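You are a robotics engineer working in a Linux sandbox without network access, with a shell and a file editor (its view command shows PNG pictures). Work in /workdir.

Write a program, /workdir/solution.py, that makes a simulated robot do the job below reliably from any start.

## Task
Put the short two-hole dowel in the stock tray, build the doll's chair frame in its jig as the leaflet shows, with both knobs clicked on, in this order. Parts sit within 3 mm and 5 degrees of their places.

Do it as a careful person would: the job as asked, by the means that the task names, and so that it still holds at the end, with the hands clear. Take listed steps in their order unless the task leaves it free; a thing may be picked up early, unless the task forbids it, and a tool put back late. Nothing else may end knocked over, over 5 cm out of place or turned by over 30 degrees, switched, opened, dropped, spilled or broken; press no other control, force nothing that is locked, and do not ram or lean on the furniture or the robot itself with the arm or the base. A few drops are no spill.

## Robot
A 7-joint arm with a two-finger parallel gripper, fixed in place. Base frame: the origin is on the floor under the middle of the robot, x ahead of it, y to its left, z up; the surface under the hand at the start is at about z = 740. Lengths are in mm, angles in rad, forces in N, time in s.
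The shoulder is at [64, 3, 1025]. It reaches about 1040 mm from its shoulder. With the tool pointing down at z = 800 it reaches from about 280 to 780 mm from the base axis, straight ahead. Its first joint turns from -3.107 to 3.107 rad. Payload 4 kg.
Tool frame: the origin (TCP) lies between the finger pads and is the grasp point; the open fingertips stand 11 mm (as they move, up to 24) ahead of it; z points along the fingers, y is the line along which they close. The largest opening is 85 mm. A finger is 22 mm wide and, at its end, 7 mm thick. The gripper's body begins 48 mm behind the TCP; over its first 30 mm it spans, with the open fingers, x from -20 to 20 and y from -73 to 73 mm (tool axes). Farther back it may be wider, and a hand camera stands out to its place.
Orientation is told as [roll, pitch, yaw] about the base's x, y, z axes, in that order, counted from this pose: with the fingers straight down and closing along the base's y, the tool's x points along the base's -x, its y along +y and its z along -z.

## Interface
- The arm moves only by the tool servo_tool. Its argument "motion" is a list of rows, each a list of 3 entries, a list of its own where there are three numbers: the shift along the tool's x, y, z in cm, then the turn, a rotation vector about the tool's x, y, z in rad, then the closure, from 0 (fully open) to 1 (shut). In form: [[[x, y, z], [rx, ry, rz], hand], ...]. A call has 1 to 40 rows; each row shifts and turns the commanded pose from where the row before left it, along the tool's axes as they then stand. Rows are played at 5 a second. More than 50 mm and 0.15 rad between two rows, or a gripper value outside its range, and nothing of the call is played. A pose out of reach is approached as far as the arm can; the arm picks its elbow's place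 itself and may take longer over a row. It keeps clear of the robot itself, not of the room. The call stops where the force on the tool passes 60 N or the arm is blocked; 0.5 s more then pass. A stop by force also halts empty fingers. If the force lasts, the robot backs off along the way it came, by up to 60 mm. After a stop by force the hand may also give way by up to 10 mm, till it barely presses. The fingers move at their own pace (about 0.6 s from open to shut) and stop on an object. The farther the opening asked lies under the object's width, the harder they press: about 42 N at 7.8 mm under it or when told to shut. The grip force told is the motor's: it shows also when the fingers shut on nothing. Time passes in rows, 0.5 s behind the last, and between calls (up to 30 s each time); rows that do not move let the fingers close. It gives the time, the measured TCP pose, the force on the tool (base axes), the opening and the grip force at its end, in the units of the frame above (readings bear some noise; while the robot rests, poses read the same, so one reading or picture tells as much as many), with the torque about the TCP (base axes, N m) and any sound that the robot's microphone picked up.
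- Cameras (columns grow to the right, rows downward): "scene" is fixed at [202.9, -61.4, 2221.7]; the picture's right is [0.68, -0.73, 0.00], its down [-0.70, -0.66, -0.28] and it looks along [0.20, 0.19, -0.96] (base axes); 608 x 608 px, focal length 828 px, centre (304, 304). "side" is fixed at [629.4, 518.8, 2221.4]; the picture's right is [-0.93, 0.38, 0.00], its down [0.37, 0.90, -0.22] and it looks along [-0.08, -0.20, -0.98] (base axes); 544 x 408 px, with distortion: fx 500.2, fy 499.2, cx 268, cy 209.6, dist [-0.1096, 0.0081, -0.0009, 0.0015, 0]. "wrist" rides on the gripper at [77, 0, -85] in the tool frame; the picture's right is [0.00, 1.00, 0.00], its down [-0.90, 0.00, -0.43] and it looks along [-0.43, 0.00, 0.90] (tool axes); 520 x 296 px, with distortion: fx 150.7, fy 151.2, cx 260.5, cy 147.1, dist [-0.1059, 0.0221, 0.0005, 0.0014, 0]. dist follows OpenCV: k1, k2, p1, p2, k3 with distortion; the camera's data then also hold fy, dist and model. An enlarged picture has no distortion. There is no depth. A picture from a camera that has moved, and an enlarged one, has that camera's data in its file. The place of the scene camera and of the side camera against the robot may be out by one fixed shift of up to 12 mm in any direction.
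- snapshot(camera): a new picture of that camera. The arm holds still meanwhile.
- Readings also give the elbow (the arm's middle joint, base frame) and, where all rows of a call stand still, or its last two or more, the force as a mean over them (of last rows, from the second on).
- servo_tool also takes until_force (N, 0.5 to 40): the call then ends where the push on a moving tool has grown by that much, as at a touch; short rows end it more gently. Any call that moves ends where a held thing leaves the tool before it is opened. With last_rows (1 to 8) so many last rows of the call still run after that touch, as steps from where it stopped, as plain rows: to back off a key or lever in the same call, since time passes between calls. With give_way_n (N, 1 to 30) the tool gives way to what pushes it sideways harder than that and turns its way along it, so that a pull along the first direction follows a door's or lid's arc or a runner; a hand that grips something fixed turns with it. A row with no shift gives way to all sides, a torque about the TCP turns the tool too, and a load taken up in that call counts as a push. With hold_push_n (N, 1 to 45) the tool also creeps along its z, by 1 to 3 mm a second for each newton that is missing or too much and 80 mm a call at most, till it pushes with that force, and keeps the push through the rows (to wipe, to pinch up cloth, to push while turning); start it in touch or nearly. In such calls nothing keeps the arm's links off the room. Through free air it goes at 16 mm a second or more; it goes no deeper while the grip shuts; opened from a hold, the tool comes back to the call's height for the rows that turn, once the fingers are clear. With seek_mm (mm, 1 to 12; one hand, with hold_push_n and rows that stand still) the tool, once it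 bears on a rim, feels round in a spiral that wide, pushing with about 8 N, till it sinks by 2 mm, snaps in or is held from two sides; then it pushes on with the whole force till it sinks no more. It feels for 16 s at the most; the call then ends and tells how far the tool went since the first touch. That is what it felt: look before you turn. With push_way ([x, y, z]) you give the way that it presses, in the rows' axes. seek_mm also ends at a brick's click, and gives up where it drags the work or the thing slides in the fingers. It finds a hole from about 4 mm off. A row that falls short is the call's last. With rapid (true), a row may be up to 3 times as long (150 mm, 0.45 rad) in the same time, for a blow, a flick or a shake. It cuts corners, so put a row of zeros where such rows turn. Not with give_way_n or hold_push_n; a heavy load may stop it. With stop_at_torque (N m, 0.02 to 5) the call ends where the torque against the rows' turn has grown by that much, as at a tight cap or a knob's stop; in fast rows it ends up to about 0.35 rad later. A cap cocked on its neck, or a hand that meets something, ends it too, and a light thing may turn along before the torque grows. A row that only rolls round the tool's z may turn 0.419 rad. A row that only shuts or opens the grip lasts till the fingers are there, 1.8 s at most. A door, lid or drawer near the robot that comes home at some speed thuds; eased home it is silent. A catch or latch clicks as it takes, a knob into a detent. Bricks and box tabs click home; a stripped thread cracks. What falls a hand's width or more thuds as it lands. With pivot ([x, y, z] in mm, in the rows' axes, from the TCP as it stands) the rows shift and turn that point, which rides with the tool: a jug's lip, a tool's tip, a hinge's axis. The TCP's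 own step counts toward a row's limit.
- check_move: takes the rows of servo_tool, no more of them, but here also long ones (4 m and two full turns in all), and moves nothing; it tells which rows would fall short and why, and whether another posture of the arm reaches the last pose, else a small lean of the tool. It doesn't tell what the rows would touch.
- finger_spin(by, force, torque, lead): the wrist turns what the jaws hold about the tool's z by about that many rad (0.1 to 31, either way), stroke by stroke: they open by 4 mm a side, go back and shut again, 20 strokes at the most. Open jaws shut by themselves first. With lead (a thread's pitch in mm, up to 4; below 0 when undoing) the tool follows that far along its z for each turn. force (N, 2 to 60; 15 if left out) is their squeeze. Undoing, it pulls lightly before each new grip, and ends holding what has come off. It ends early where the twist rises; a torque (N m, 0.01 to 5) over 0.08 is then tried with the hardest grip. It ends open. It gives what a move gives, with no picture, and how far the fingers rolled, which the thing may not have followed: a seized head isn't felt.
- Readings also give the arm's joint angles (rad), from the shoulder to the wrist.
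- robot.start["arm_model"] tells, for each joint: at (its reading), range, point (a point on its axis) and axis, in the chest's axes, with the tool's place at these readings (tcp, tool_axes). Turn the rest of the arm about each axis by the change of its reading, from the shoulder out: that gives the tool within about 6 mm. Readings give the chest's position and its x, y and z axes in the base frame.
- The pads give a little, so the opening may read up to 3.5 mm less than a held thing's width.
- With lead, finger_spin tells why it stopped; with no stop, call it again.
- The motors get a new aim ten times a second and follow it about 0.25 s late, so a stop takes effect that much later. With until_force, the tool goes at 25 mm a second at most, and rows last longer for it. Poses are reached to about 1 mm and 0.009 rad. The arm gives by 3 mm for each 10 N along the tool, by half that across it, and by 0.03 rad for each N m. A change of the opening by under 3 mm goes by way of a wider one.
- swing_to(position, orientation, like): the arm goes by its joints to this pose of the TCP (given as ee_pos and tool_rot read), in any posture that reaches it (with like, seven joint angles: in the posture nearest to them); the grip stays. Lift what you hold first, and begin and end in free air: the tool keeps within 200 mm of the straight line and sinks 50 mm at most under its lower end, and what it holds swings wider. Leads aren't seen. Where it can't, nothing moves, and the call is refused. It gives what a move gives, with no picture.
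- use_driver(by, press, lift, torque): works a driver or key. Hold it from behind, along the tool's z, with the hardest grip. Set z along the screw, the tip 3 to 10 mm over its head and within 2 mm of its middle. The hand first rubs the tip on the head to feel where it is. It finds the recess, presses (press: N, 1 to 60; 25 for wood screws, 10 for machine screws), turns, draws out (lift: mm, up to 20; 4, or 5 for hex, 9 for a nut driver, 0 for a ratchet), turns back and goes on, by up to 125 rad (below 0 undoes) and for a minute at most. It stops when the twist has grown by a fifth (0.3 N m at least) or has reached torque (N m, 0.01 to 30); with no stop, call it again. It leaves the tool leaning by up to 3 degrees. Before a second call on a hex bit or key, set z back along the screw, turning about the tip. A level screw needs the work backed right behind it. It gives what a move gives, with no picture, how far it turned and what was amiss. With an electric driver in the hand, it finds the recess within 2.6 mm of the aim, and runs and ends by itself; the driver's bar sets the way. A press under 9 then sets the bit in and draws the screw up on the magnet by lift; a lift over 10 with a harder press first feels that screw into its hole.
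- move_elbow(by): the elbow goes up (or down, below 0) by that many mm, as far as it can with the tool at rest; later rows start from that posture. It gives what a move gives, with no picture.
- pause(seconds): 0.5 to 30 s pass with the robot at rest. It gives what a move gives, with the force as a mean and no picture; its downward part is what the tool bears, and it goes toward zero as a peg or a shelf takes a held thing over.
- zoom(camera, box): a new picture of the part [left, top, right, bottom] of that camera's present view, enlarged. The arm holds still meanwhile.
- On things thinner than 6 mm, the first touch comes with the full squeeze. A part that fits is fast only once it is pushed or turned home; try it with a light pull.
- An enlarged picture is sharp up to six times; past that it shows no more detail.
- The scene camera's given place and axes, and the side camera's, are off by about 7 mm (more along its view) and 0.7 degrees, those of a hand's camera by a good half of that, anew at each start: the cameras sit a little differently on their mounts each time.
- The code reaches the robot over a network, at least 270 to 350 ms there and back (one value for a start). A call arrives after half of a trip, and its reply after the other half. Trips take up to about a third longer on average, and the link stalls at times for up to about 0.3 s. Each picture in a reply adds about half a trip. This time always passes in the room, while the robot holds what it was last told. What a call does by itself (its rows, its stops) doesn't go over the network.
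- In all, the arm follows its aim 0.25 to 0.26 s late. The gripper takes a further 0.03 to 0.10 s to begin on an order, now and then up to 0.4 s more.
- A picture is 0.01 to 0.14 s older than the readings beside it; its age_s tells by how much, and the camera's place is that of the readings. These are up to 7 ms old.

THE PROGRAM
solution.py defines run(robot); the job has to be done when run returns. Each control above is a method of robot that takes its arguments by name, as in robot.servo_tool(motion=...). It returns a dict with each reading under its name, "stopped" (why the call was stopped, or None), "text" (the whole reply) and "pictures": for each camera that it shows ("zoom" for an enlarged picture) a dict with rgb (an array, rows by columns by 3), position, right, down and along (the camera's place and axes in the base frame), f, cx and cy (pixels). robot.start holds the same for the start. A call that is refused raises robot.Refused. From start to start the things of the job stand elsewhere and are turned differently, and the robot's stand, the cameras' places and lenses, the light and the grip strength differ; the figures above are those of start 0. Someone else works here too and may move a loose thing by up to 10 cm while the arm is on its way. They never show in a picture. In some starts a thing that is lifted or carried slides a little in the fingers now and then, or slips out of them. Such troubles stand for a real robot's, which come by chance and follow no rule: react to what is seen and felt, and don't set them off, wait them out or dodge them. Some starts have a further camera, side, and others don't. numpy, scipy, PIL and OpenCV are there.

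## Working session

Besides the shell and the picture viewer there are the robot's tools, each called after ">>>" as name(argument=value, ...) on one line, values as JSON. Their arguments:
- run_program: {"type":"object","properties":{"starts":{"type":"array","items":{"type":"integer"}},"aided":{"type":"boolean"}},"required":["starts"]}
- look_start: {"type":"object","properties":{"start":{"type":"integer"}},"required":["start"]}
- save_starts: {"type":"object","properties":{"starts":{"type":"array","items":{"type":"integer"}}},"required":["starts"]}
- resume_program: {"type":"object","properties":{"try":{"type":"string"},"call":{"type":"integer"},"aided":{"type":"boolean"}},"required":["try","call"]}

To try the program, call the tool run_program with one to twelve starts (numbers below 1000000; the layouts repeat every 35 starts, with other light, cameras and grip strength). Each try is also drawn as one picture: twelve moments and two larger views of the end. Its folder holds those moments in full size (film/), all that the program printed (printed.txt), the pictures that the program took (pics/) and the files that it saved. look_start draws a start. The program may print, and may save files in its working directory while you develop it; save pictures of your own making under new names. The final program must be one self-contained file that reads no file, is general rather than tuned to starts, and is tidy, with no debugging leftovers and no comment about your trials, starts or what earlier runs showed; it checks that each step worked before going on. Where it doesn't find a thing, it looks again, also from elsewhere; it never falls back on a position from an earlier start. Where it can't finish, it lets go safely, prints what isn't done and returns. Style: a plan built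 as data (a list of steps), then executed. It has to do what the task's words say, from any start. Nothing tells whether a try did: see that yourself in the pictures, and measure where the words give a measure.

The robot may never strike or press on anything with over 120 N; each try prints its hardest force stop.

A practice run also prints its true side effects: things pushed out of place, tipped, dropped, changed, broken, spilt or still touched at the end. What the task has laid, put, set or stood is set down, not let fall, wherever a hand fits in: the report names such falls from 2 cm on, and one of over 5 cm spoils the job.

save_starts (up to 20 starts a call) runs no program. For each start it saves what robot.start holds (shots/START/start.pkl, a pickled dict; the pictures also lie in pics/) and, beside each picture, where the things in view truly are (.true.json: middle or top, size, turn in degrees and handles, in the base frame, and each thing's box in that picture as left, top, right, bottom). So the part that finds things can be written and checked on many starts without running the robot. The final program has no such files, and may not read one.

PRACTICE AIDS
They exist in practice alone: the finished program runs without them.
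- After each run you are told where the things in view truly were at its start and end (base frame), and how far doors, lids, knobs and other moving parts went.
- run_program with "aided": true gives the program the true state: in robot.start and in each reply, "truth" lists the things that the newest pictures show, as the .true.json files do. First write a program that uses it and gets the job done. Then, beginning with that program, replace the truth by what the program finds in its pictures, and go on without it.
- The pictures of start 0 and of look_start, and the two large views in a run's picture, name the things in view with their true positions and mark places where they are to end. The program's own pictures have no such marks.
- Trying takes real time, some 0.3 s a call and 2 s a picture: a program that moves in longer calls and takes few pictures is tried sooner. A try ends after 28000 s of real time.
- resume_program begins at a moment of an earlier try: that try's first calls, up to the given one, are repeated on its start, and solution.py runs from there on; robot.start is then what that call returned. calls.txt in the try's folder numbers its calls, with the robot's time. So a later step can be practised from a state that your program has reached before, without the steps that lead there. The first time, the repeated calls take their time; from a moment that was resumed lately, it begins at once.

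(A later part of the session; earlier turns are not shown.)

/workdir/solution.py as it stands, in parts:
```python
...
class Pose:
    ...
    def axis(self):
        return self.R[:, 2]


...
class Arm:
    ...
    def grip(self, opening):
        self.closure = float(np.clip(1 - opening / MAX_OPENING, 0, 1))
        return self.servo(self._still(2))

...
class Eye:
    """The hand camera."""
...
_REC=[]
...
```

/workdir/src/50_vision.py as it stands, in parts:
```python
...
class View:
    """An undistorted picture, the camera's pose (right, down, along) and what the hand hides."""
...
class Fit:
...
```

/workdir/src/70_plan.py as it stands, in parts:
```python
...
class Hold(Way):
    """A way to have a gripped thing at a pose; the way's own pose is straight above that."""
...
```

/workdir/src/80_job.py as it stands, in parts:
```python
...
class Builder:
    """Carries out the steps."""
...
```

```bash
cd /workdir; cat src/60_bench.py
```

```text
# ---------------------------------------------------------------- knowing the bench

WHOLE_PICTURE = (0.0, 0.0, 1.0, 1.0)
PAST_THE_FINGERS = (0.2, 0.0, 0.8, 0.58)
SIGHT = unit([-0.1, 0.0, 1.0])  # in tool axes: the middle of what the camera sees past the fingers
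BARS = (BAR, RAIL, DOWEL)
STOCK = ((TRAY, 1), (BAR, 3), (ROD, 2), (RACK, 1), (ORANGE_BEAD, 2), (GREEN_BEAD, 2), (SLEEVE, 2), (KNOB, 2))


class Eye:
    """The hand camera."""

    def __init__(self, robot, arm):
        self.robot, self.arm = robot, arm
        self.lens = robot.start["pictures"]["wrist"]
        self.size = np.array(self.lens["rgb"].shape[1::-1], float)
        axes = frame_on(self.lens["along"], self.lens["right"])
        self.mount = arm.pose.inverse() @ Pose(self.lens["position"], axes)

    def shoot(self, box):
        picture = self.robot.zoom(camera="wrist", box=(np.tile(self.size, 2) * box).tolist())["pictures"]["zoom"]
        return View(picture, self.arm.pose, self.arm.opening, self.mount)

    def close_up(self, points, margin):
        """A picture that takes in the points with a margin in mm round them."""
        local = (self.arm.pose @ self.mount).local(np.reshape(points, (-1, 3)))
        local[:, 2] = np.maximum(local[:, 2], 15)
        local = (local[:, None] + corners((-margin, -margin, 0), (margin, margin, 0))).reshape(-1, 3)
        flat = local[:, :2] / local[:, 2:]
        square = np.minimum(np.sum(flat ** 2, 1, keepdims=True), 3)
        k1, k2 = self.lens["dist"][:2]
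        pixels = flat * (1 + k1 * square + k2 * square ** 2) * self.lens["f"] + (self.lens["cx"], self.lens["cy"])
        low, high = (pixels / self.size).clip(0, 1).min(0), (pixels / self.size).clip(0, 1).max(0)
        half = max((high - low).max() / 2, 1 / 12)
        middle = ((low + high) / 2).clip(half, 1 - half)
        return self.shoot(np.clip([*(middle - half), *(middle + half)], 0, 1))

    def aimed_at(self, target, distance, R):
        return Pose(target - R @ (distance * SIGHT + self.mount.p), R)

    def calibrate(self, sightings):
        """Finds the camera's true place on the hand, and the jig's, from where each view shows the jig."""
        jig = standing(azimuth_of(sightings[0][1].R[:, 0])).shifted(sightings[0][1].p)
        found = [(view, edges(view, JIG, pose, 0.7, view.hidden)) for view, pose in sightings]

        def guess(x):
            return self.mount @ Pose(x[:3], turn(x[3:6])), Pose(jig.p + x[6:9], turn(x[9] * UP) @ jig.R)

        def misses(x):
            mount, pose = guess(x)
            result = []
            for view, (points, normals, targets, distinct) in found:
                view.camera = view.tool @ mount
                result.append(distinct * np.sum(normals * (targets - view.project(pose.place(points))), 1))
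            return np.concatenate(result + [x[:6] / (8, 8, 8, 0.015, 0.015, 0.015)])

        rough = least_squares(misses, np.zeros(10), x_scale="jac").x
        self.mount, pose = guess(least_squares(misses, rough, loss="soft_l1", f_scale=0.3, x_scale="jac").x)
        return pose


@dataclass
class Way:
    """A pose that the arm can take, the posture for it and what it costs."""
    pose: Pose
    posture: np.ndarray
    cost: float


class Bench:
    """The table and what is on it, and the arm's way round it."""

    def __init__(self, robot):
        self.arm = Arm(robot)
        self.eye = Eye(robot, self.arm)
        self.scene = robot.start["pictures"]["scene"]
        self.table = self.jig = None
        self.things = []
        self.load = None  # the thing in the fingers, with its pose in tool axes
        self.headroom = TABLE_Z + 200  # what has not been seen is taken to reach this high

    def loose(self, *shapes):
        return [thing for thing in self.things if thing.shape in shapes and not thing.fixed]

    def solids(self, *ignored):
        return (self.table.walls() if self.table else []) + [
            solid for thing in self.things if thing not in ignored for solid in thing.solids()]

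    def travel(self, ways):
        """Goes by the cheapest of the ways that has a clear route, and returns it."""
        skin = np.vstack([hand_skin(self.arm.opening)] + ([self.load.skin()] if self.load else []))
        solids = self.solids() + [half_space(self.headroom * UP, UP)]
        for way in sorted(ways, key=lambda way: way.cost + EFFORT * self.arm.effort(way.posture))[:60]:
            route = self.arm.room(way.posture[None], skin, solids)[0] > 10 and self.arm.route(way.posture, skin, solids)
            if route:
                self.arm.swing(route, way.pose)
                return way
        raise Trouble("there is no clear way to go")

    def go_to_one_of(self, poses, costs):
        p, R = np.array([[pose.p] for pose in poses]), np.array([[pose.R] for pose in poses])
        self.travel([Way(poses[index], q[0], costs[index] + cost) for index, q, cost in self.arm.postures(p, R)])
        self.arm.rest()

    def look_from(self, target, distance, slant=0.0, azimuth=None):
        """Brings the camera to look at the target, about as far and as tilted as asked."""
        poses, costs = [], []
        for heading, tilt, stretch in product(np.arange(-180, 180, 15) * DEG, np.arange(-15, 61, 15) * DEG,
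                                              (1, 1.25, 1.6)):
            poses.append(self.eye.aimed_at(target, distance * stretch, hand_frame(heading, tilt)))
            astray = 0 if azimuth is None else angle_between(level(heading), level(azimuth))
            costs.append(5 * abs(tilt - slant) + 4 * (stretch - 1) + 1.5 * astray)
        self.go_to_one_of(poses, costs)

    def coloured(self, view):
        hulls = [thing.pose.place(hull) for thing in self.things for hull in thing.shape.hulls]
        view.learn_colours(self.table.grid(0, 6), view.hidden | view.cover(hulls, 2.0))
        return view

    def masks(self, views, thing=None):
        """What the hand and the things above this thing hide in each view; without one, all that is known."""
        others = [other for other in self.things if other is not thing and other.shape not in (JIG, TRAY)]
        hulls = [other.pose.place(hull) for other in others for hull in other.shape.hulls]
        hulls = [hull for hull in hulls if thing is None or hull[:, 2].max() > thing.pose.p[2] + 5]
        carried = [self.load.pose.place(hull) for hull in self.load.shape.hulls] if self.load else []
        return [view.hidden | view.cover(hulls + [view.tool.place(hull) for hull in carried], 1.0) for view in views]

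    def survey(self):
        """Finds everything on the table, and calibrates the camera on the way."""
        views = self.find_bearings() + self.jig_views() + self.table_views()
        self.calibrate(views)
        leaflet = self.loose(LEAFLET)[0]
        leaflet.pose = find_leaflet(views, self.table) or leaflet.pose
        self.take_stock(views, self.table)
        self.headroom = self.table.pose.p[2] + 55

    def find_bearings(self):
        """Finds table, leaflet and jig from high above the place that the scene camera is aimed at."""
        eye, along = self.scene["position"], self.scene["along"]
        near = eye + along * (TABLE_Z - eye[2]) / along[2]
        base = self.arm.kin.shoulder
        outward = azimuth_of(near - base)
        for reach, sideways in ((460, 0), (400, 0.2), (500, -0.2)):
            views = []
            place = base + reach * level(outward + sideways) + (TABLE_Z + 340 - base[2]) * UP
            for tilt in (0.55, 0.2):
                self.go_to_one_of([Pose(place, hand_frame(outward, tilt))], [0])
                view = self.eye.shoot(WHOLE_PICTURE)
                view.learn_colours(Table(Pose(near, np.eye(3)), np.array([220, 220])).grid(0, 10), view.hidden)
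                views.append(view)
            table = find_table(views, near, base)
            leaflet = find_leaflet(views, table)
            self.things = [Thing(LEAFLET, leaflet)] if leaflet else []
            jig = locate(views, self.masks(views), table, table, JIG)
            if jig and leaflet and table.half.min() > 300:
                self.table, self.jig = table, Thing(JIG, jig, fixed=True)
                self.things.append(self.jig)
                self.headroom = TABLE_Z + 80
                return views
        raise Trouble("table, leaflet and jig were not found")

    def jig_views(self):
        """Pictures of the jig from above and from two sides."""
        outward = azimuth_of(self.jig.pose.p - self.arm.kin.shoulder)
        views = []
        for heading, slant, distance in ((0, 0, 200), (-70, 45, 250), (70, 45, 250)):
            self.look_from(self.jig.pose.place(JIG_HEIGHT * UP), distance, slant * DEG, outward + heading * DEG)
            views.append(self.coloured(self.eye.close_up(self.jig.pose.place(JIG.hulls[0]), 15)))
        return views

    def table_views(self):
        """Pictures that cover the table."""
        views = []
        for x, y in ((-0.62, 0.25), (-0.62, -0.55), (0, -0.55), (0, 0.05), (0.62, 0.2), (0.62, -0.55)):
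            self.look_from(self.table.pose.place((*(self.table.half * (x, y)), 0)), 380)
            views.append(self.coloured(self.eye.shoot(PAST_THE_FINGERS)))
        return views

    def views_round(self, place, distance, azimuth=None):
        """Pictures of a place from above and from either side of the azimuth."""
        azimuth = azimuth_of(place - self.arm.kin.shoulder) if azimuth is None else azimuth
        views = []
        for slant, side in ((0, None), (30, 1), (30, -1)):
            self.look_from(place, distance, slant * DEG, side and azimuth + side * np.pi / 2)
            views.append(self.coloured(self.eye.shoot(PAST_THE_FINGERS)))
        return views

    def calibrate(self, views):
        """Calibrates the camera on all the views that show the jig well."""
        sightings = [(view, self.sight_jig(view)) for view in views]
        sightings = [(view, found.pose) for view, found in sightings if found.support > 0.7 and found.count > 80]
        if len(sightings) < 4:
            raise Trouble("the jig is not clear enough in the pictures to calibrate the camera on")
        self.jig.pose = self.eye.calibrate(sightings)
        self.table.pose.p[2] = self.jig.pose.p[2]
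        for view in views:
            view.mount_camera(self.eye.mount)

    def sight_jig(self, view):
        stances = [standing(azimuth_of(self.jig.pose.R[:, 0]) + change * DEG) for change in range(-4, 5, 2)]
        found = search([view], [view.hidden], self.table.around(self.jig.pose.p, 170), JIG, stances, [24], 1)
        spread = np.array([10, 10, 10, 0.02, 0.02, 0.03])
        return max((fit([view], JIG, pose, spread, reach) for pose in [self.jig.pose] + [p for _, p in found]
                    for reach in (4, 8)), key=lambda option: option.support * option.count)

    def missing(self):
        """The shapes of the things that should be on the table, but whose place is not known."""
        known = [thing.shape for thing in self.things + [self.load] if thing]
        known = [BAR if shape in BARS else shape for shape in known]
        return [shape for shape, count in STOCK for _ in range(count - known.count(shape))]

    def take_stock(self, views, area):
        """Adds the missing things that the views show in the area."""
        for shape in self.missing():
            pose = locate(views, self.masks(views), self.table, area, shape)
            if pose:
                thing = Thing(shape, pose)
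                if shape is BAR:
                    thing.shape, thing.pose = find_holes(views, self.masks(views, thing), pose)
                self.things.append(thing)

    def tell_bars_apart(self):
        for bar in self.loose(BAR):
            views = self.views_round(bar.pose.p, 260, azimuth_of(bar.pose.axis))
            hidden = self.masks(views, bar)
            bar.shape, bar.pose = find_holes(views, hidden, refit(views, hidden, BAR, bar.pose, 9).pose)

    def search_for(self, shapes, place=None):
        """Looks for missing things of these shapes, first round the place, then all over the table."""
        def wanted():
            return any(shape in self.missing() for shape in shapes)

        if place is not None and wanted():
            self.take_stock(self.views_round(place, 330), self.table.around(place, 260))
        if wanted():
            self.take_stock(self.table_views(), self.table)

    def find_again(self, things):
        """Forgets where these things were and looks for them."""
        self.things = [thing for thing in self.things if thing not in things]
        for thing in things:
            self.search_for([BAR if thing.shape in BARS else thing.shape], thing.pose.p)

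    def gone_from_view(self):
        """The loose things that a picture from here shows to have left their places."""
        view = self.coloured(self.eye.shoot(WHOLE_PICTURE))
        gone = []
        for thing in self.loose(TRAY, *BARS, ROD, ORANGE_BEAD, GREEN_BEAD, SLEEVE, KNOB):
            share, seen = colour_share([view], self.masks([view], thing), thing.shape, thing.pose)
            near = length(thing.pose.p - view.camera.p) < 400
            if near and seen > max(2 * thing.shape.radius * thing.shape.half, 250) and share < 0.25:
                gone.append(thing)
        return gone

    def measure(self, thing, reach=4.0):
        """Fits a thing to a close picture from here."""
        view = self.eye.close_up(thing.pose.place(np.vstack(thing.shape.hulls)), 12)
        views = [self.coloured(view) if thing.shape is TRAY else view]
        return refit(views, self.masks(views, thing), thing.shape, thing.pose, reach, rise=0.3)
```

```bash
cd /workdir; cat src/70_plan.py src/80_job.py
```

```text
# ---------------------------------------------------------------- choosing grips

FINGER_GAP = 3.5  # between each open finger and the thing
LEAST_ROOM = 2.4
LEAST_ABOVE_TABLE = 1.7
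PICK_RISE = 80.0


@dataclass
class Grip:
    pose: Pose  # the thing's, in tool axes
    cost: float


@dataclass
class Hold(Way):
    """A way to have a gripped thing at a pose; the way's own pose is straight above that."""
    grip: Grip = None
    tool: Pose = None
    thing: Thing = None


def open_for(shape):
    return 2 * (shape.radius + FINGER_GAP)


def grip_pose(lean, roll, along, x, z):
    """A thing whose axis leans from the wrist towards the camera, and crosses the pads at (x, z)."""
    R = turn([0, np.pi - lean, 0]) @ turn(roll * UP)
    return Pose(np.array([x, 0, z]) - along * R[:, 2], R)


def grips_for(shape, final):
    """The grips worth trying, best first. A final grip is one to fit the thing in with."""
    if shape in BARS:
        leans, best_lean = (45, 60, 72, 82, 90, 98, 108, 120, 135), 90
        places = (0, -6, 6, -13, 13, -22, 22, -34, 34) + (() if final else (-75, 75, -100, 100, -122, 122))
    elif shape is ROD:
        leans, best_lean, places = (55, 65, 75, 85, -65, -75), 70, (-10, -30, 10, 30, 75)
    elif shape is KNOB:
        leans, best_lean, places = (0, 15, 30, 45, 60, 75, -15, -30), 20, (0, 3)
    else:
        leans, best_lean = (0, 15, 30, 42, 53, 60, 70, -40, -50), 45
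        places = (8, 22, -8) if shape is SLEEVE else (0,)
    rolls = (0, -8, 8, -16, 16, -24, 24, -34, 34) if shape is RAIL and final else (0,)
    pad_points = list(product((0,) if shape.half > 30 else (0, -4.5, 4.5), (9, 14, 17.5, 19.5, 22)))
    grips = []
    for lean, roll, along, (x, z) in product(np.array(leans) * DEG, np.array(rolls) * DEG, places, pad_points):
        pose = grip_pose(lean, roll, along, x, z)
        beyond = fingertip(2 * shape.radius) - z
        margin = beyond * abs(np.sin(lean)) + 5 * abs(np.cos(lean)) if shape.half > 30 else min(beyond, 11 - abs(x))
        if margin < 4 or (shape is RAIL and final and not shows_a_hole(pose)):
            continue
        cost = abs(lean - best_lean * DEG) + abs(roll) + abs(along - places[0]) / 60 + 5 / margin
        grips.append(Grip(pose, cost))
    return sorted(grips, key=lambda grip: grip.cost)


def shows_a_hole(pose):
    """Whether the camera sees an inner hole of a rail that has this pose in tool axes."""
    x, _, z = pose.place((RAIL_RADIUS, 0, SOCKET_X))
    return -45 * DEG < np.arctan2(x - 77, z + 85) < 13 * DEG


def likenesses(shape, pose, by_holes):
    """The poses in which a thing looks the same, or does so but for its holes."""
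    ends = [pose] if shape in (ROD, KNOB) else [pose, pose @ END_FOR_END]
    if by_holes:
        return [end @ standing(roll) for end in ends for roll in (0, np.pi)]
    ends = [Pose(end.p, frame_on(end.axis, UP if abs(end.axis[2]) < 0.9 else None)) for end in ends]
    return [end @ standing(roll) for end in ends for roll in np.arange(0, 360, 10) * DEG]


def aligned(pose, goal, by_holes=False):
    """The likeness of the goal that a thing at this pose reaches by the least turn."""
    if by_holes:
        return min(likenesses(RAIL, goal, True), key=lambda other: length(rotvec_of(pose.R.T @ other.R)))
    return Pose(goal.p, frame_on(goal.axis * np.sign(goal.axis @ pose.axis), pose.R[:, 0]))


class Planner:
    """Finds grips with which a thing can be both picked up and put where it is wanted."""

    def __init__(self, bench):
        self.bench, self.arm = bench, bench.arm

    def holds(self, thing, grips, poses, rise, costs=None):
        """All clear ways, by straight descent, to have the thing in one of the grips at one of the poses."""
        R = np.einsum("vij,gkj->gvik", [pose.R for pose in poses], [grip.pose.R for grip in grips])
        p = np.array([pose.p for pose in poses]) - np.einsum("gvij,gj->gvi", R, [grip.pose.p for grip in grips])
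        skin, solids = hand_skin(open_for(thing.shape)), self.bench.solids(thing)
        g, v = np.nonzero((R[..., 2, 2] < -0.03) & (np.abs(R[..., 2, 1]) < 0.6))
        p, R = p[g, v], R[g, v]
        keep = (p[:, 2] + (R[:, 2] @ skin[:, :3].T - skin[:, 3]).min(1)
                > self.bench.table.pose.p[2] + LEAST_ABOVE_TABLE)
        room = np.where(keep, np.inf, 0.0)
        for height in (0, 25, rise / 2, rise):
            keep = room > LEAST_ROOM
            room[keep] = np.minimum(room[keep], clearance(p[keep] + height * UP, R[keep], skin, solids))
        g, v, p, R, room = (values[room > LEAST_ROOM] for values in (g, v, p, R, room))
        if not len(g):
            return []
        heights = np.array([rise, rise / 2, 0])[:, None] * UP
        found = self.arm.postures(p[:, None] + heights, np.repeat(R[:, None], 3, axis=1))
        if not found:
            return []
        arm_room = self.arm.forearm_room(np.array([q[-1] for _, q, _ in found]), solids)
        extra = 8 / room + 1.2 * np.abs(R[:, 2, 1]) + (0 if costs is None else np.array(costs)[v])
        return [Hold(Pose(p[i] + rise * UP, R[i]), q[0], cost + extra[i], grips[g[i]], Pose(p[i], R[i]), thing)
                for (i, q, cost), free in zip(found, arm_room) if free > 15]

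    def picks(self, thing, targets, rise, final, costs=None):
        """The ways to pick the thing up for one of the targets, with the cost of the whole move."""
        grips = grips_for(thing.shape, final)
        poses = likenesses(thing.shape, thing.pose, final and thing.shape is RAIL)
        askew = [4 * np.arccos(min(abs(pose.R[:, 0] @ thing.pose.R[:, 0]), 1)) * (thing.shape is RAIL) for pose in poses]
        batch = max(3000 // max(len(poses), len(targets)), 8)
        found = []
        for first in range(0, len(grips), batch):
            if found and min(pick.cost for pick in found) < grips[first].cost + 2.5:
                break
            picks = self.holds(thing, grips[first:first + batch], poses, PICK_RISE, askew)
            usable = list({id(pick.grip): pick.grip for pick in picks}.values())
            puts = self.holds(thing, usable, targets, rise, costs) if usable else []
            for grip in usable:
                ends = [put for put in puts if put.grip is grip]
                postures, prices = np.array([put.posture for put in ends]), [put.cost for put in ends]
                for pick in (pick for pick in picks if ends and pick.grip is grip):
                    pick.cost += grip.cost + np.min(prices + EFFORT * self.arm.effort(postures, pick.posture))
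                    found.append(pick)
        return found

    def free_places(self, thing):
        """Poses for a thing on a clear and handy part of the table, and what each one costs."""
        table, shape = self.bench.table, thing.shape
        spots = Table(table.pose, table.half - 60).grid(0, 35).reshape(-1, 3)
        solids = self.bench.solids(thing)
        outward = azimuth_of(self.bench.jig.pose.p - self.arm.kin.shoulder)
        stances = [(lying(outward + change * DEG, shape.radius), 0) for change in range(0, 180, 30)]
        if shape is ROD:
            stances = [(lying(outward + change * DEG, 9), 0) for change in range(0, 360, 60)]
        elif shape.half < 100:
            stances = [(standing(0, shape.half), 0)] + [(stance, 4) for stance, _ in stances[::3]]
        places = []
        for stance, penalty in stances:
            along = np.linspace(-shape.half, shape.half, 9)[:, None] * stance.axis
            points = spots[:, None] + stance.p + along
            room = np.min([solid.distance(points).min(1) for solid in solids], axis=0) - shape.radius
            on_table = (np.abs(table.pose.local(points)[..., :2]) < table.half - 30).all((1, 2))
            cost = (penalty + 60 / room.clip(1, 70) + np.abs(length(spots - self.arm.kin.shoulder) - 600) / 150
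                    + length(spots - thing.pose.p) / 600)
            cost[~on_table | (room < 14)] = np.inf
            places += [(stance.shifted(spots[i]), cost[i]) for i in np.argsort(cost)[:2] if np.isfinite(cost[i])]
        places = [(pose, cost + 4 * np.arccos(min(abs(pose.R[2, 0]), 1)) * (shape is RAIL))
                  for place, cost in places for pose in likenesses(shape, place, False)]
        if not places:
            raise Trouble("there is no free place on the table")
        return zip(*places)

# ---------------------------------------------------------------- the job

@dataclass(frozen=True)
class Step:
    text: str
    shape: Shape
    how: str  # "lay" in the tray, "stand" in a socket, "thread" on the rods or "click" on a tip
    side: int  # -1 or 1 for one of the rods, 0 for both or neither
    foot: float  # how high above the table the part's underside comes to rest


def both(text, shape, how, foot):
    return [Step(text % which, shape, how, side, foot) for which, side in (("first", -1), ("second", 1))]


STACK = SOCKET_FLOOR + np.cumsum([ROD_FOOT, 25, 22, 68, 22, 25])
TIP_HEIGHT = SOCKET_FLOOR + 2 * ROD_HALF

PLAN = [
    Step("put the two-hole dowel in the stock tray", DOWEL, "lay", 0, TRAY_FLOOR),
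    *both("stand the %s rod in the jig", ROD, "stand", SOCKET_FLOOR),
    Step("thread the lower rail on by its inner holes", RAIL, "thread", 0, STACK[0]),
    *both("thread the %s orange bead on", ORANGE_BEAD, "thread", STACK[1]),
    *both("thread the %s sleeve on", SLEEVE, "thread", STACK[2]),
    *both("thread the %s green bead on", GREEN_BEAD, "thread", STACK[3]),
    Step("thread the upper rail on by its inner holes", RAIL, "thread", 0, STACK[4]),
    *both("click the %s knob on", KNOB, "click", STACK[5]),
]

SQUEEZE = 9.0  # how far under a thing's width the opening is asked
ATTEMPTS = 6


class Builder:
    """Carries out the steps."""

    def __init__(self, robot):
        self.bench = Bench(robot)
        self.arm, self.eye = self.bench.arm, self.bench.eye
        self.planner = Planner(self.bench)
        self.tips = {}  # where the tips of the standing rods were last seen

    # ---- where things go

    def tray(self):
        self.bench.search_for([TRAY])
        if not self.bench.loose(TRAY):
            raise Trouble("the tray was not found")
        return self.bench.loose(TRAY)[0]

    def seat(self, step):
        base = self.tray() if step.how == "lay" else self.bench.jig
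        if step.shape in BARS:
            return base.pose @ lying(0, step.foot + RAIL_RADIUS)
        return base.pose @ standing(0, step.foot + step.shape.half).shifted([step.side * SOCKET_X, 0, 0])

    @staticmethod
    def depth(step):
        """How far the part sinks from where it first meets the tray, socket or rod."""
        return {"lay": TRAY_HEIGHT, "stand": JIG_HEIGHT}.get(step.how, TIP_HEIGHT) - step.foot

    def rise(self, step):
        return {"lay": PICK_RISE, "stand": ROD_HALF + 45}.get(step.how, self.depth(step) + 25)

    def entry(self, step):
        """The part's pose where it first meets the tray, socket or rod."""
        pose = self.seat(step).shifted(self.depth(step) * UP)
        if step.how in ("lay", "stand"):
            return pose
        if step.side:
            return Pose(np.append(self.tips[step.side][:2], pose.p[2]), pose.R)
        middle, span = (self.tips[1] + self.tips[-1]) / 2, self.tips[1] - self.tips[-1]
        return lying(azimuth_of(span), 0).shifted(np.append(middle[:2], pose.p[2]))

    # ---- picking up

    def fetch(self, step):
        """Picks up a part for the step, after moving it to a better place if need be."""
        bench = self.bench
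        if step.shape in BARS:
            bench.search_for([BAR])
            bench.tell_bars_apart()
        elif not bench.loose(step.shape):
            bench.search_for([step.shape])
        parts = bench.loose(step.shape)
        if not parts:
            bench.find_again(bench.loose(BAR))
            raise Trouble("no %s was found" % step.shape.name)
        seats = likenesses(step.shape, self.seat(step), step.shape is RAIL)
        picks = [pick for part in parts for pick in self.planner.picks(part, seats, self.rise(step), True)]
        if picks:
            return self.pick_up(picks)
        for part in parts:
            places, costs = self.planner.free_places(part)
            picks += self.planner.picks(part, places, PICK_RISE, False, costs)
        if not picks:
            bench.find_again(parts)
            raise Trouble("the %s cannot be gripped where it lies" % step.shape.name)
        self.pick_up(picks)
        self.set_aside()
        raise Trouble("the %s had to be moved first" % step.shape.name)

    def pick_up(self, picks):
        bench, arm = self.bench, self.arm
        arm.grip(open_for(picks[0].thing.shape))
        pick = bench.travel(picks)
        thing = pick.thing
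        arm.rest()
        gone = bench.gone_from_view()
        seen = bench.measure(thing)
        if seen.support < 0.65 or length(seen.pose.p - thing.pose.p) > 5:
            gone = [thing] + [other for other in gone if other is not thing]
        if gone:
            bench.find_again(gone)
            raise Trouble("the %s was not where it had been" % gone[0].shape.name)
        thing.pose = seen.pose
        tool = aligned(pick.tool @ pick.grip.pose, thing.pose) @ pick.grip.pose.inverse()
        arm.settle(tool.shifted(45 * UP))
        if arm.feel(tool.shifted(3 * UP), force=5, step=5):
            arm.move(pick.pose)
            bench.find_again([thing])
            raise Trouble("the hand met something on its way to the %s" % thing.shape.name)
        arm.rest()
        arm.settle(tool)
        arm.grip(2 * thing.shape.radius - SQUEEZE)
        held = arm.pose.inverse() @ thing.pose
        bench.things.remove(thing)
        bench.load = Thing(thing.shape, held.shifted([0, -held.p[1], 0]))
        self.check_load()
        arm.move(tool.shifted(20 * UP), pick.pose, step=12)
        self.check_load()

    def holding(self):
        return self.bench.load and -4.5 < self.arm.opening - 2 * self.bench.load.shape.radius < 2.5

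    def check_load(self):
        if not self.holding():
            raise Trouble("the %s is not in the fingers" % self.bench.load.shape.name)

    def measure_load(self):
        """Finds how the part sits in the fingers."""
        self.check_load()
        load, tool = self.bench.load, self.arm.pose
        view = self.eye.close_up((tool @ load.pose).place(np.vstack(load.shape.hulls)), 8)
        found = fit_held(view, load.shape, tool @ load.pose)
        if found.support < 0.45:
            raise Trouble("the %s cannot be made out in the fingers" % load.shape.name)
        load.pose = tool.inverse() @ found.pose

    # ---- putting down

    def carry_to(self, poses, rise, costs=None):
        """Brings the load straight above one of the poses."""
        load = self.bench.load
        raised = [pose.shifted(3 * UP) for pose in poses]
        hold = self.bench.travel(self.planner.holds(load, [Grip(load.pose, 0)], raised, rise - 3, costs))
        self.arm.rest()
        self.check_load()
        return (hold.tool @ load.pose).shifted(-3 * UP)

    def tool_for(self, pose, by_holes=False):
        load = self.bench.load
        return aligned(self.arm.pose @ load.pose, pose, by_holes) @ load.pose.inverse()

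    def let_go(self, rise):
        """Opens the fingers and draws them straight up."""
        load = self.bench.load
        self.arm.grip(open_for(load.shape))
        self.bench.load = None
        self.arm.move(self.arm.pose.shifted(12 * UP), self.arm.pose.shifted(rise * UP), step=20)

    def set_aside(self):
        """Sets the load down on a clear part of the table, and looks where it has come to rest."""
        load = self.bench.load
        places, costs = self.planner.free_places(load)
        tool = self.tool_for(self.carry_to(places, PICK_RISE, costs))
        if not self.arm.feel(tool.shifted(5 * UP), force=4, step=4):
            self.arm.feel(tool.shifted(-12 * UP), force=3, step=1)
        thing = Thing(load.shape, self.arm.pose @ load.pose)
        self.let_go(PICK_RISE)
        self.bench.find_again([thing])

    def fit_in(self, step):
        """Brings the load to its seat and lets go of it there."""
        self.carry_to(likenesses(step.shape, self.seat(step), step.shape is RAIL), self.rise(step))
        if step.how == "lay":
            self.check_tray()
        for _ in range(4):
            if self.enter(step) and self.sink(step):
                self.bench.things.append(Thing(step.shape, self.seat(step), fixed=True))
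                self.let_go(self.rise(step))
                return
        raise Trouble("the %s does not go in" % step.shape.name)

    def check_tray(self):
        tray = self.tray()
        seen = self.bench.measure(tray)
        if seen.support < 0.5 or length(seen.pose.p - tray.pose.p) > 5:
            self.bench.find_again([tray])
            raise Trouble("the tray was not where it had been")
        tray.pose = seen.pose

    def enter(self, step):
        """Measures the load just above its way in, and feels it past the mouth."""
        arm, by_holes = self.arm, step.shape is RAIL
        arm.move(self.tool_for(self.entry(step), by_holes).shifted(16 * UP))
        self.measure_load()
        tool = self.tool_for(self.entry(step), by_holes)
        arm.settle(tool.shifted(5 * UP))
        past = 4 if step.how == "click" else 8
        touched = arm.feel(tool.shifted(-past * UP), force=3, step=1.2)
        self.check_load()
        return not touched or arm.pose.p[2] < tool.p[2] - 3.5

    def sink(self, step):
        """Lowers the load to its seat; tells whether it got there."""
        arm = self.arm
        tool = self.tool_for(self.seat(step), step.shape is RAIL)
        if step.how == "click":
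            return self.press_home(tool)
        if arm.pose.p[2] < tool.p[2] + 6 or not arm.feel(tool.shifted(4 * UP), force=8, step=5):
            arm.feel(tool.shifted(-6 * UP), force=3, step=1)
        self.check_load()
        return arm.pose.p[2] < tool.p[2] + 5

    def press_home(self, tool):
        arm = self.arm
        arm.feel(tool.shifted(-14 * UP), force=32, step=1)
        return arm.pose.p[2] < tool.p[2] + 3

    # ---- checking

    def inspect(self, step):
        """Looks whether the step's part is in its seat, and where the rods' tips are."""
        bench = self.bench
        seat = self.seat(step)
        if step.how == "lay":
            bench.look_from(seat.p, 260, 0, azimuth_of(seat.axis) + np.pi / 2)
        else:
            across = azimuth_of(bench.jig.pose.R[:, 1])
            middle = bench.jig.pose.place(TIP_HEIGHT * UP)
            poses = [self.eye.aimed_at(middle, 190, hand_frame(across + half_turn + change * DEG, tilt * DEG))
                     for half_turn in (0, np.pi) for change in (0, -25, 25) for tilt in (0, 15)]
            bench.go_to_one_of(poses, [0, 0.3, 0.6, 0.9, 0.6, 0.9] * 2)
        thing = next((thing for thing in bench.things if thing.fixed and length(thing.pose.p - seat.p) < 1),
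                     Thing(step.shape, seat, fixed=True))
        seen = bench.measure(thing, 3)
        self.see_tips(step, seen.pose)
        return seen

    def see_tips(self, step, part):
        jig = self.bench.jig.pose
        for side in [step.side] * (step.how == "stand") + list(self.tips):
            foot = jig.shifted(jig.R @ (side * SOCKET_X, 0, SOCKET_FLOOR))
            if step.how == "click":
                continue
            if step.foot == STACK[4]:
                self.tips[side] = part.place((0, 0, side * SOCKET_X))
                continue
            view = self.eye.close_up(foot.place([(0, 0, 2 * ROD_HALF - 40), (0, 0, 2 * ROD_HALF)]), 16)
            found = fit([view], ROD_TIP, foot, np.array([0.2, 0.2, 0.2, 0.02, 0.02, 0]), 6)
            self.tips[side] = (found.pose if found.support > 0.5 else foot).place(2 * ROD_HALF * UP)

    def carry_out(self, step):
        for attempt in range(ATTEMPTS):
            try:
                if not self.bench.load:
                    self.fetch(step)
                self.fit_in(step)
                self.inspect(step)
                return
            except Trouble as why:
                trouble = why
                print("%s: %s" % (step.text, why))
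                self.recover()
        raise trouble

    def recover(self):
        load = self.bench.load
        if load and not self.holding():
            thing = Thing(load.shape, self.arm.pose @ load.pose)
            self.let_go(PICK_RISE)
            self.bench.find_again([thing])


def run(robot):
    builder, remaining = Builder(robot), list(PLAN)
    try:
        builder.bench.survey()
        while remaining:
            builder.carry_out(remaining[0])
            remaining.pop(0)
    except Trouble as why:
        print("Stopped: %s. Not done: %s." % (why, "; ".join(step.text for step in remaining)))
```

```bash
cd /workdir; for f in common load det plan rec main3; do echo "## $f"; cat dev/$f.py; done; ls; ls runs
```

```text
## common
import pickle,sys,json,glob,time,os
from PIL import Image
os.chdir('/workdir')
for _f in sorted(glob.glob('/workdir/src/*.py')): exec(compile(open(_f).read(),_f,'exec'))
np.set_printoptions(precision=2,suppress=True,linewidth=170)
def truth(i):
    i%=35
    s=pickle.load(open(f'shots/{i}/start.pkl','rb'));T={}
    for c in s['pictures']:
        for t in json.load(open(f'shots/{i}/pics/000_{c}.true.json'))['things']:
            T[(t['name'],tuple(t.get('centre',t.get('top'))))]=t
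    return s,list(T.values())
def pose_of(r): return Pose(np.array(r['ee_pos']),Rotation.from_euler('xyz',r['tool_rot']).as_matrix()@DOWNWARD)
def cam_of(c): return Pose(np.array(c['position']),np.column_stack([c['right'],c['down'],c['along']]))
def draw(view,things,s=2,col=(255,0,0),im=None):
    if im is None:
        im=cv2.resize(view.rgb,None,fx=s,fy=s,interpolation=cv2.INTER_CUBIC)
        cs,_=cv2.findContours(cv2.resize(view.hidden,None,fx=s,fy=s),cv2.RETR_LIST,cv2.CHAIN_APPROX_SIMPLE); cv2.drawContours(im,cs,-1,(0,120,255),1)
    for t in things:
        P,n,pol=outline(view,t.shape,t.pose)
        for u in (view.project(t.pose.place(P))+0.5)*s-0.5:
            if abs(u).max()<5000: cv2.circle(im,(int(round(u[0]*16)),int(round(u[1]*16))),10,col,-1,cv2.LINE_AA,4)
    return im
def sheet(ims,cols,path='/tmp/a.png'):
    h=max(i.shape[0] for i in ims);w=max(i.shape[1] for i in ims)
    W=np.zeros((h*((len(ims)+cols-1)//cols),w*cols,3),np.uint8)
    for j,i in enumerate(ims): W[j//cols*h:j//cols*h+i.shape[0],j%cols*w:j%cols*w+i.shape[1]]=i
    Image.fromarray(W).save(path)
## load
exec(open('/workdir/dev/common.py').read())
class Fake:
    def __init__(s,st): s.start=st
def load(run,n=11):
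    """bench after calibration + its views, cached"""
    st,REC,_=pickle.load(open(f'runs/{run}/rec.pkl','rb'))
    b=Bench(Fake(st));m0=b.eye.mount
    V=[View(z,pose_of(r),r['grip_width'],m0) for r,z in REC[:n]]
    c=f'/tmp/cal_{run}.pkl'
    if not os.path.exists(c):
        sc=st['pictures']['scene'];eye,along=sc['position'],sc['along'];near=eye+along*(740-eye[2])/along[2]
        for v in V[:2]: v.learn_colours(Table(Pose(near, np.eye(3)), np.array([220, 220])).grid(0, 10),v.hidden)
        b.table=T=find_table(V[:2],near,b.arm.kin.shoulder)
        L=find_leaflet(V[:2],T);b.things=[Thing(LEAFLET,L)]
        b.jig=Thing(JIG,locate(V[:2],b.masks(V[:2]),T,T,JIG))
        for v in V[2:]: b.coloured(v)
        b.calibrate(V)
        pickle.dump([(P.p,P.R) for P in (T.pose,L,b.jig.pose,b.eye.mount)]+[T.half],open(c,'wb'))
    *P,half=pickle.load(open(c,'rb'));T,L,J,b.eye.mount=[Pose(*p) for p in P]
    b.table=Table(T,half);b.jig=Thing(JIG,J,True);b.things=[Thing(LEAFLET,L),b.jig]
    for v in V: v.mount_camera(b.eye.mount); b.coloured(v)
    b.REC=REC
    return b,V

def stocked(run):
    b,V=load(run);c=f'/tmp/stock_{run}.pkl';S={s.name:s for s in (TRAY,BAR,RAIL,DOWEL,ROD,RACK,ORANGE_BEAD,GREEN_BEAD,SLEEVE,KNOB)}
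    if not os.path.exists(c):
        b.take_stock(V,b.table);pickle.dump([(t.shape.name,t.pose.p,t.pose.R) for t in b.things[2:]],open(c,'wb'))
    else: b.things+=[Thing(S[n],Pose(p,R)) for n,p,R in pickle.load(open(c,'rb'))]
    b.headroom=795
    return b,V
## det
exec(open('/workdir/dev/load.py').read())
NAME={'tray':'tray inside','rack':'rest','rod':'rod','sleeve':'sleeve','knob':'end knob','orange bead':'bead','green bead':'bead','rail':'four','dowel':'two','rail or dowel':'hole'}
for r in sys.argv[1:]:
    if os.path.exists(f'/tmp/stock_{r}.pkl'): os.remove(f'/tmp/stock_{r}.pkl')
    t0=time.time();b,V=stocked(r);i=int(r.split('start')[1]);out=[];worst=0
    for th in b.things[2:]:
        T=[t for t in truth(i)[1] if NAME[th.shape.name] in t['name']]
        if not T: continue
        d=min((th.pose.p-t.get('centre',t.get('top')) for t in T),key=length)
        e=length(d if th.shape.radius else d[:2])
        if th.shape is not RACK: worst=max(worst,e)
        if e>(2.5 if th.shape is not RACK else 6) or th.shape is BAR or (0<th.shape.half<50 and th.pose.axis[2]<.99): out.append((th.shape.name,d.round(1),th.pose.axis.round(2)))
    print(r,'missing',[s.name for s in b.missing()],'worst',round(worst,1),out,round(time.time()-t0))
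## plan
exec(open('/workdir/dev/load.py').read())
def desc(h):
    G=h.grip.pose;return f"lean {np.degrees(np.arctan2(G.axis[0],-G.axis[2])):.0f} roll {np.degrees(np.arcsin(G.R[1,0])):.0f} p{G.p.round()} tool tilt {np.degrees(np.arccos(-h.tool.R[2,2])):.0f} yroll {np.degrees(np.arcsin(h.tool.R[2,1])):.0f} cost {h.cost:.1f}"
for r in sys.argv[1:]:
    b,V=stocked(r);B=Builder.__new__(Builder);B.bench=b;B.arm=b.arm;B.planner=Planner(b);b.arm.q=np.array(b.REC[10][0]['joint angles']);print(r)
    for st in PLAN:
        t0=time.time();seats=likenesses(st.shape,B.seat(st),st.shape is RAIL)
        per=[B.planner.picks(p,seats,B.rise(st),True) for p in b.loose(st.shape)];P=sum(per,[])
        if not P:
            for p in b.loose(st.shape):
                pl,c=B.planner.free_places(p);P+=B.planner.picks(p,pl,PICK_RISE,False,c)
            print('  RELOCATE',len(P))
        if not P: print('  FAIL',st.text);continue
        h=min(P,key=lambda h:h.cost+EFFORT*b.arm.effort(h.posture));print('  ',st.shape.name,[len(x) for x in per],desc(h),round(time.time()-t0,1))
        b.things.remove(h.thing);b.things.append(Thing(st.shape,B.seat(st),True))
## rec

import pickle as _pk
_REC=[]
_shoot=Eye.shoot
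def _sh(self,box):
    z=self.robot.zoom(camera="wrist", box=(np.tile(self.size, 2) * box).tolist())["pictures"]["zoom"]
    _REC.append((self.arm.reply,z))
    return View(z, self.arm.pose, self.arm.opening, self.mount)
Eye.shoot=_sh
def _save(robot,**k): _pk.dump((robot.start,_REC,k),open('rec.pkl','wb'))
## main3
def run(robot):
    b=Bench(robot)
    try:
        m0=b.eye.mount
        V=b.find_bearings()
        V+=b.jig_views()
        V+=b.table_views()
        b.calibrate(V); print((b.table.half*2).round(),b.jig.pose.p.round(1),round(azimuth_of(b.jig.pose.R[:,0])/DEG,2),(b.eye.mount.p-m0.p).round(1),b.arm.reply['t'])
    except Trouble as e: print(e)
    finally: _save(robot)
dev
pics
runs
shots
solution.py
src
start0
003_start0
004_start33
005_start33
006_start33
007_start0
007_start16
007_start29
007_start8
009_start0
009_start20
010_start1
010_start16
010_start2
010_start29
010_start3
010_start4
```

```bash
cd /workdir; sed -i '/locate.last = least/d' src/50_vision.py
cat > dev/log.py <<'EOF'

# ---- development logging
import pickle as _pk, time as _time, traceback as _tb, functools as _ft
np.set_printoptions(precision=1, suppress=True, linewidth=200)
_LOG = []; _REC = []; _D = [0]; _T = [0.0]; _CALL = [0]
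def _l(*a): _LOG.append('%6.1f #%-4d %s%s' % (_T[0], _CALL[0], '  ' * _D[0], ' '.join(str(x) for x in a)))
class _Proxy:
    def __init__(s, r): s.r = r; s.start = r.start; s.Refused = r.Refused; s.truth = None
    def __getattr__(s, n):
        f = getattr(s.r, n)
        def g(**k):
            try: r = f(**k)
            except s.r.Refused as e:
                _l('REFUSED', n, e); raise
            _CALL[0] += 1; _T[0] = r.get('t', _T[0])
            if 'truth' in r: s.truth = r['truth']
            o = {a: b for a, b in k.items() if a not in ('motion', 'like', 'position', 'orientation', 'box', 'camera')}
            if n in ('zoom', 'snapshot'): _l('.', n, 'rec', len(_REC))
            else:
                ex = {a: b for a, b in r.items() if a not in ('t','ee_pos','tool_rot','ft_force','mean force','wrist_torque','grip_width','gripper_force','joint angles','stopped','text','pictures','truth','elbow','chest position','chest axes')}
                _l('.', n, len(k.get('motion', [])), o or '', np.array(r['ee_pos']), 'F', np.array(r.get('mean force', r['ft_force'])), 'w', r['grip_width'], r['gripper_force'], r['stopped'] or '', ex or '')
                if r['stopped'] or ex: _TXT.append((_CALL[0], r['text']))
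            return r
        return g
_TXT = []
def _show(x):
    if isinstance(x, Fit): return 'Fit(%s ax%s sup %.2f n%d)' % (x.pose.p, (x.pose.axis * 100), x.support, x.count)
    if isinstance(x, Thing): return '<%s %s>' % (x.shape.name, x.pose.p)
    if isinstance(x, Step): return x.text
    if isinstance(x, Shape): return x.name
    if isinstance(x, Hold):
        G = x.grip.pose
        return 'Hold(lean %.0f roll %.0f p%s tilt %.0f yroll %.0f cost %.1f q%s)' % (np.degrees(np.arctan2(G.axis[0], -G.axis[2])), np.degrees(np.arcsin(G.R[1, 0])), G.p, np.degrees(np.arccos(-x.tool.R[2, 2])), np.degrees(np.arcsin(x.tool.R[2, 1])), x.cost, x.posture)
    if isinstance(x, Pose): return 'Pose(%s ax%s)' % (x.p, x.axis * 100)
    if isinstance(x, (list, tuple)): return '[%s]' % ', '.join(_show(y) for y in x) if len(x) < 4 else '[%d]' % len(x)
    if isinstance(x, (bool, np.bool_, int, float, np.ndarray, str)): return str(x)
    return ''
def _wrap(owner, name):
    f = owner[name] if isinstance(owner, dict) else getattr(owner, name)
    def g(*a, **k):
        _l('>', name, *[_show(x) for x in a]); _D[0] += 1; t0 = _time.process_time()
        try:
            r = f(*a, **k)
        except Trouble as e:
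            _D[0] -= 1; _l('!', name, e); raise
        _D[0] -= 1; t0 = _time.process_time() - t0
        if r is not None or t0 > 3: _l('<', name, _show(r), 'cpu %.0f' % t0 if t0 > 3 else '')
        return r
    if isinstance(owner, dict): owner[name] = g
    else: setattr(owner, name, g)
for _n, _f in list(vars(Builder).items()):
    if callable(_f) and not isinstance(_f, staticmethod) and not _n.startswith('_') and _n not in ('seat', 'rise', 'entry', 'tray', 'holding', 'check_load', 'tool_for', 'depth'): _wrap(Builder, _n)
for _n in ('travel', 'survey', 'take_stock', 'find_again', 'gone_from_view', 'measure', 'search_for'): _wrap(Bench, _n)
_wrap(Planner, 'picks'); _wrap(globals(), 'fit_held')
_B = []
_init = Builder.__init__
def _i(self, robot): _init(self, robot); _B.append(self)
Builder.__init__ = _i
def _state(b):
    P = lambda t: t and (t.shape.name, t.pose.p.copy(), t.pose.R.copy(), t.fixed)
    return dict(things=[P(t) for t in b.things], load=P(b.load), mount=(b.eye.mount.p, b.eye.mount.R), table=b.table and (b.table.pose.p.copy(), b.table.pose.R, b.table.half), tips=dict(_B[0].tips), call=_CALL[0])
def _sh(self, box):
    r = self.robot.zoom(camera="wrist", box=(np.tile(self.size, 2) * box).tolist())
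    z = r["pictures"]["zoom"]
    _REC.append(({k: v for k, v in self.arm.reply.items() if k not in ('pictures', 'text')}, z, _state(_B[0].bench), r.get('truth')))
    return View(z, self.arm.pose, self.arm.opening, self.mount)
Eye.shoot = _sh
_run = run
def run(robot):
    try: _run(_Proxy(robot))
    except Exception: print(_tb.format_exc()[-900:])
    finally:
        open('log.txt', 'w').write('\n'.join(_LOG) + '\n')
        open('texts.txt', 'w').write('\n'.join('#%d %s' % t for t in _TXT) + '\n')
        _pk.dump((robot.start, _REC, _state(_B[0].bench)), open('rec.pkl', 'wb'))
        print('t', _T[0], 'calls', _CALL[0], 'pics', len(_REC))
EOF
cat > dev/build.sh <<'EOF'
cd /workdir; if [ "$1" = final ]; then cat src/*.py > solution.py; else cat src/*.py dev/log.py > solution.py; fi; python -m py_compile solution.py && wc -l solution.py
EOF
sh dev/build.sh
```

```text
1710 solution.py
```

>>> run_program(starts=[1], aided=true)

```text
start 1: the program ran to its end; ended at 1363 s after 593 calls; force stops 0; side effects: none; picture: runs/011_start1/film.png
truly, at the start (base frame, mm): short two-hole dowel middle [596.0, -39.0, 753.0], turned 105.0 degrees; stock tray inside top [399.0, 247.0, 745.0], turned -51.0 degrees; knobbed rod middle [756.0, -29.0, 758.0], turned 25.0 degrees; four-hole rail middle [709.0, -49.0, 765.0], turned -64.0 degrees; frame bead middle [429.0, 570.0, 751.0], turned -83.0 degrees; frame bead middle [110.0, 410.0, 751.0], turned 48.0 degrees; corded sleeve middle [417.0, 363.0, 774.0], turned 107.0 degrees; knobbed rod middle [802.0, -7.0, 758.0], turned 25.0 degrees; four-hole rail middle [846.0, 18.0, 765.0], turned -64.0 degrees; frame bead middle [455.0, 490.0, 751.0], turned 71.0 degrees; frame bead middle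 [593.0, 450.0, 751.0], turned 49.0 degrees; corded sleeve middle [735.0, 262.0, 774.0], turned 48.0 degrees; end knob middle [700.0, 304.0, 752.0], turned 130.0 degrees; end knob middle [295.0, 507.0, 752.0], turned 6.0 degrees; stock tray middle [399.0, 247.0, 755.0], turned -51.0 degrees
truly, at the end (base frame, mm): short two-hole dowel middle [402.0, 248.0, 758.0], turned -51.0 degrees; stock tray inside top [399.0, 247.0, 745.0], turned -51.0 degrees; knobbed rod middle [496.0, 223.0, 749.0], turned -134.0 degrees; four-hole rail middle [566.0, 284.0, 782.0], turned -46.0 degrees; frame bead middle [447.0, 328.0, 753.0], turned -125.0 degrees; frame bead middle [466.0, 314.0, 756.0], turned -22.0 degrees; corded sleeve middle [479.0, 276.0, 752.0], turned 49.0 degrees; knobbed rod middle [626.0, 223.0, 847.0], turned 67.0 degrees; four-hole rail middle [538.0, 224.0, 768.0], turned -58.0 degrees; frame bead middle [627.0, 222.0, 809.0], turned 41.0 degrees; frame bead middle [625.0, 224.0, 899.0], turned 38.0 degrees; corded sleeve middle [626.0, 223.0, 854.0], turned 38.0 degrees; end knob middle [670.0, 134.0, 751.0], turned -137.0 degrees; end knob middle [903.0, 76.0, 751.0], turned -63.0 degrees; stock tray middle [399.0, 247.0, 755.0], turned -51.0 degrees; chair frame leaflet middle [781.0, 483.0, 873.0], turned -39.0 degrees
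put the two-hole dowel in the stock tray: the hand met something on its way to the dowel
stand the first rod in the jig: the rod was not where it had been
stand the first rod in the jig: the rod was not where it had been
stand the first rod in the jig: the rod was not where it had been
stand the second rod in the jig: the rod does not go in
thread the lower rail on by its inner holes: a move fell short
click the first knob on: a move fell short
click the first knob on: a move fell short
click the first knob on: no knob was found
click the first knob on: no knob was found
click the first knob on: no knob was found
click the first knob on: no knob was found
Stopped: no knob was found. Not done: click the first knob on; click the second knob on.
t 1362.9 calls 593 pics 109
```

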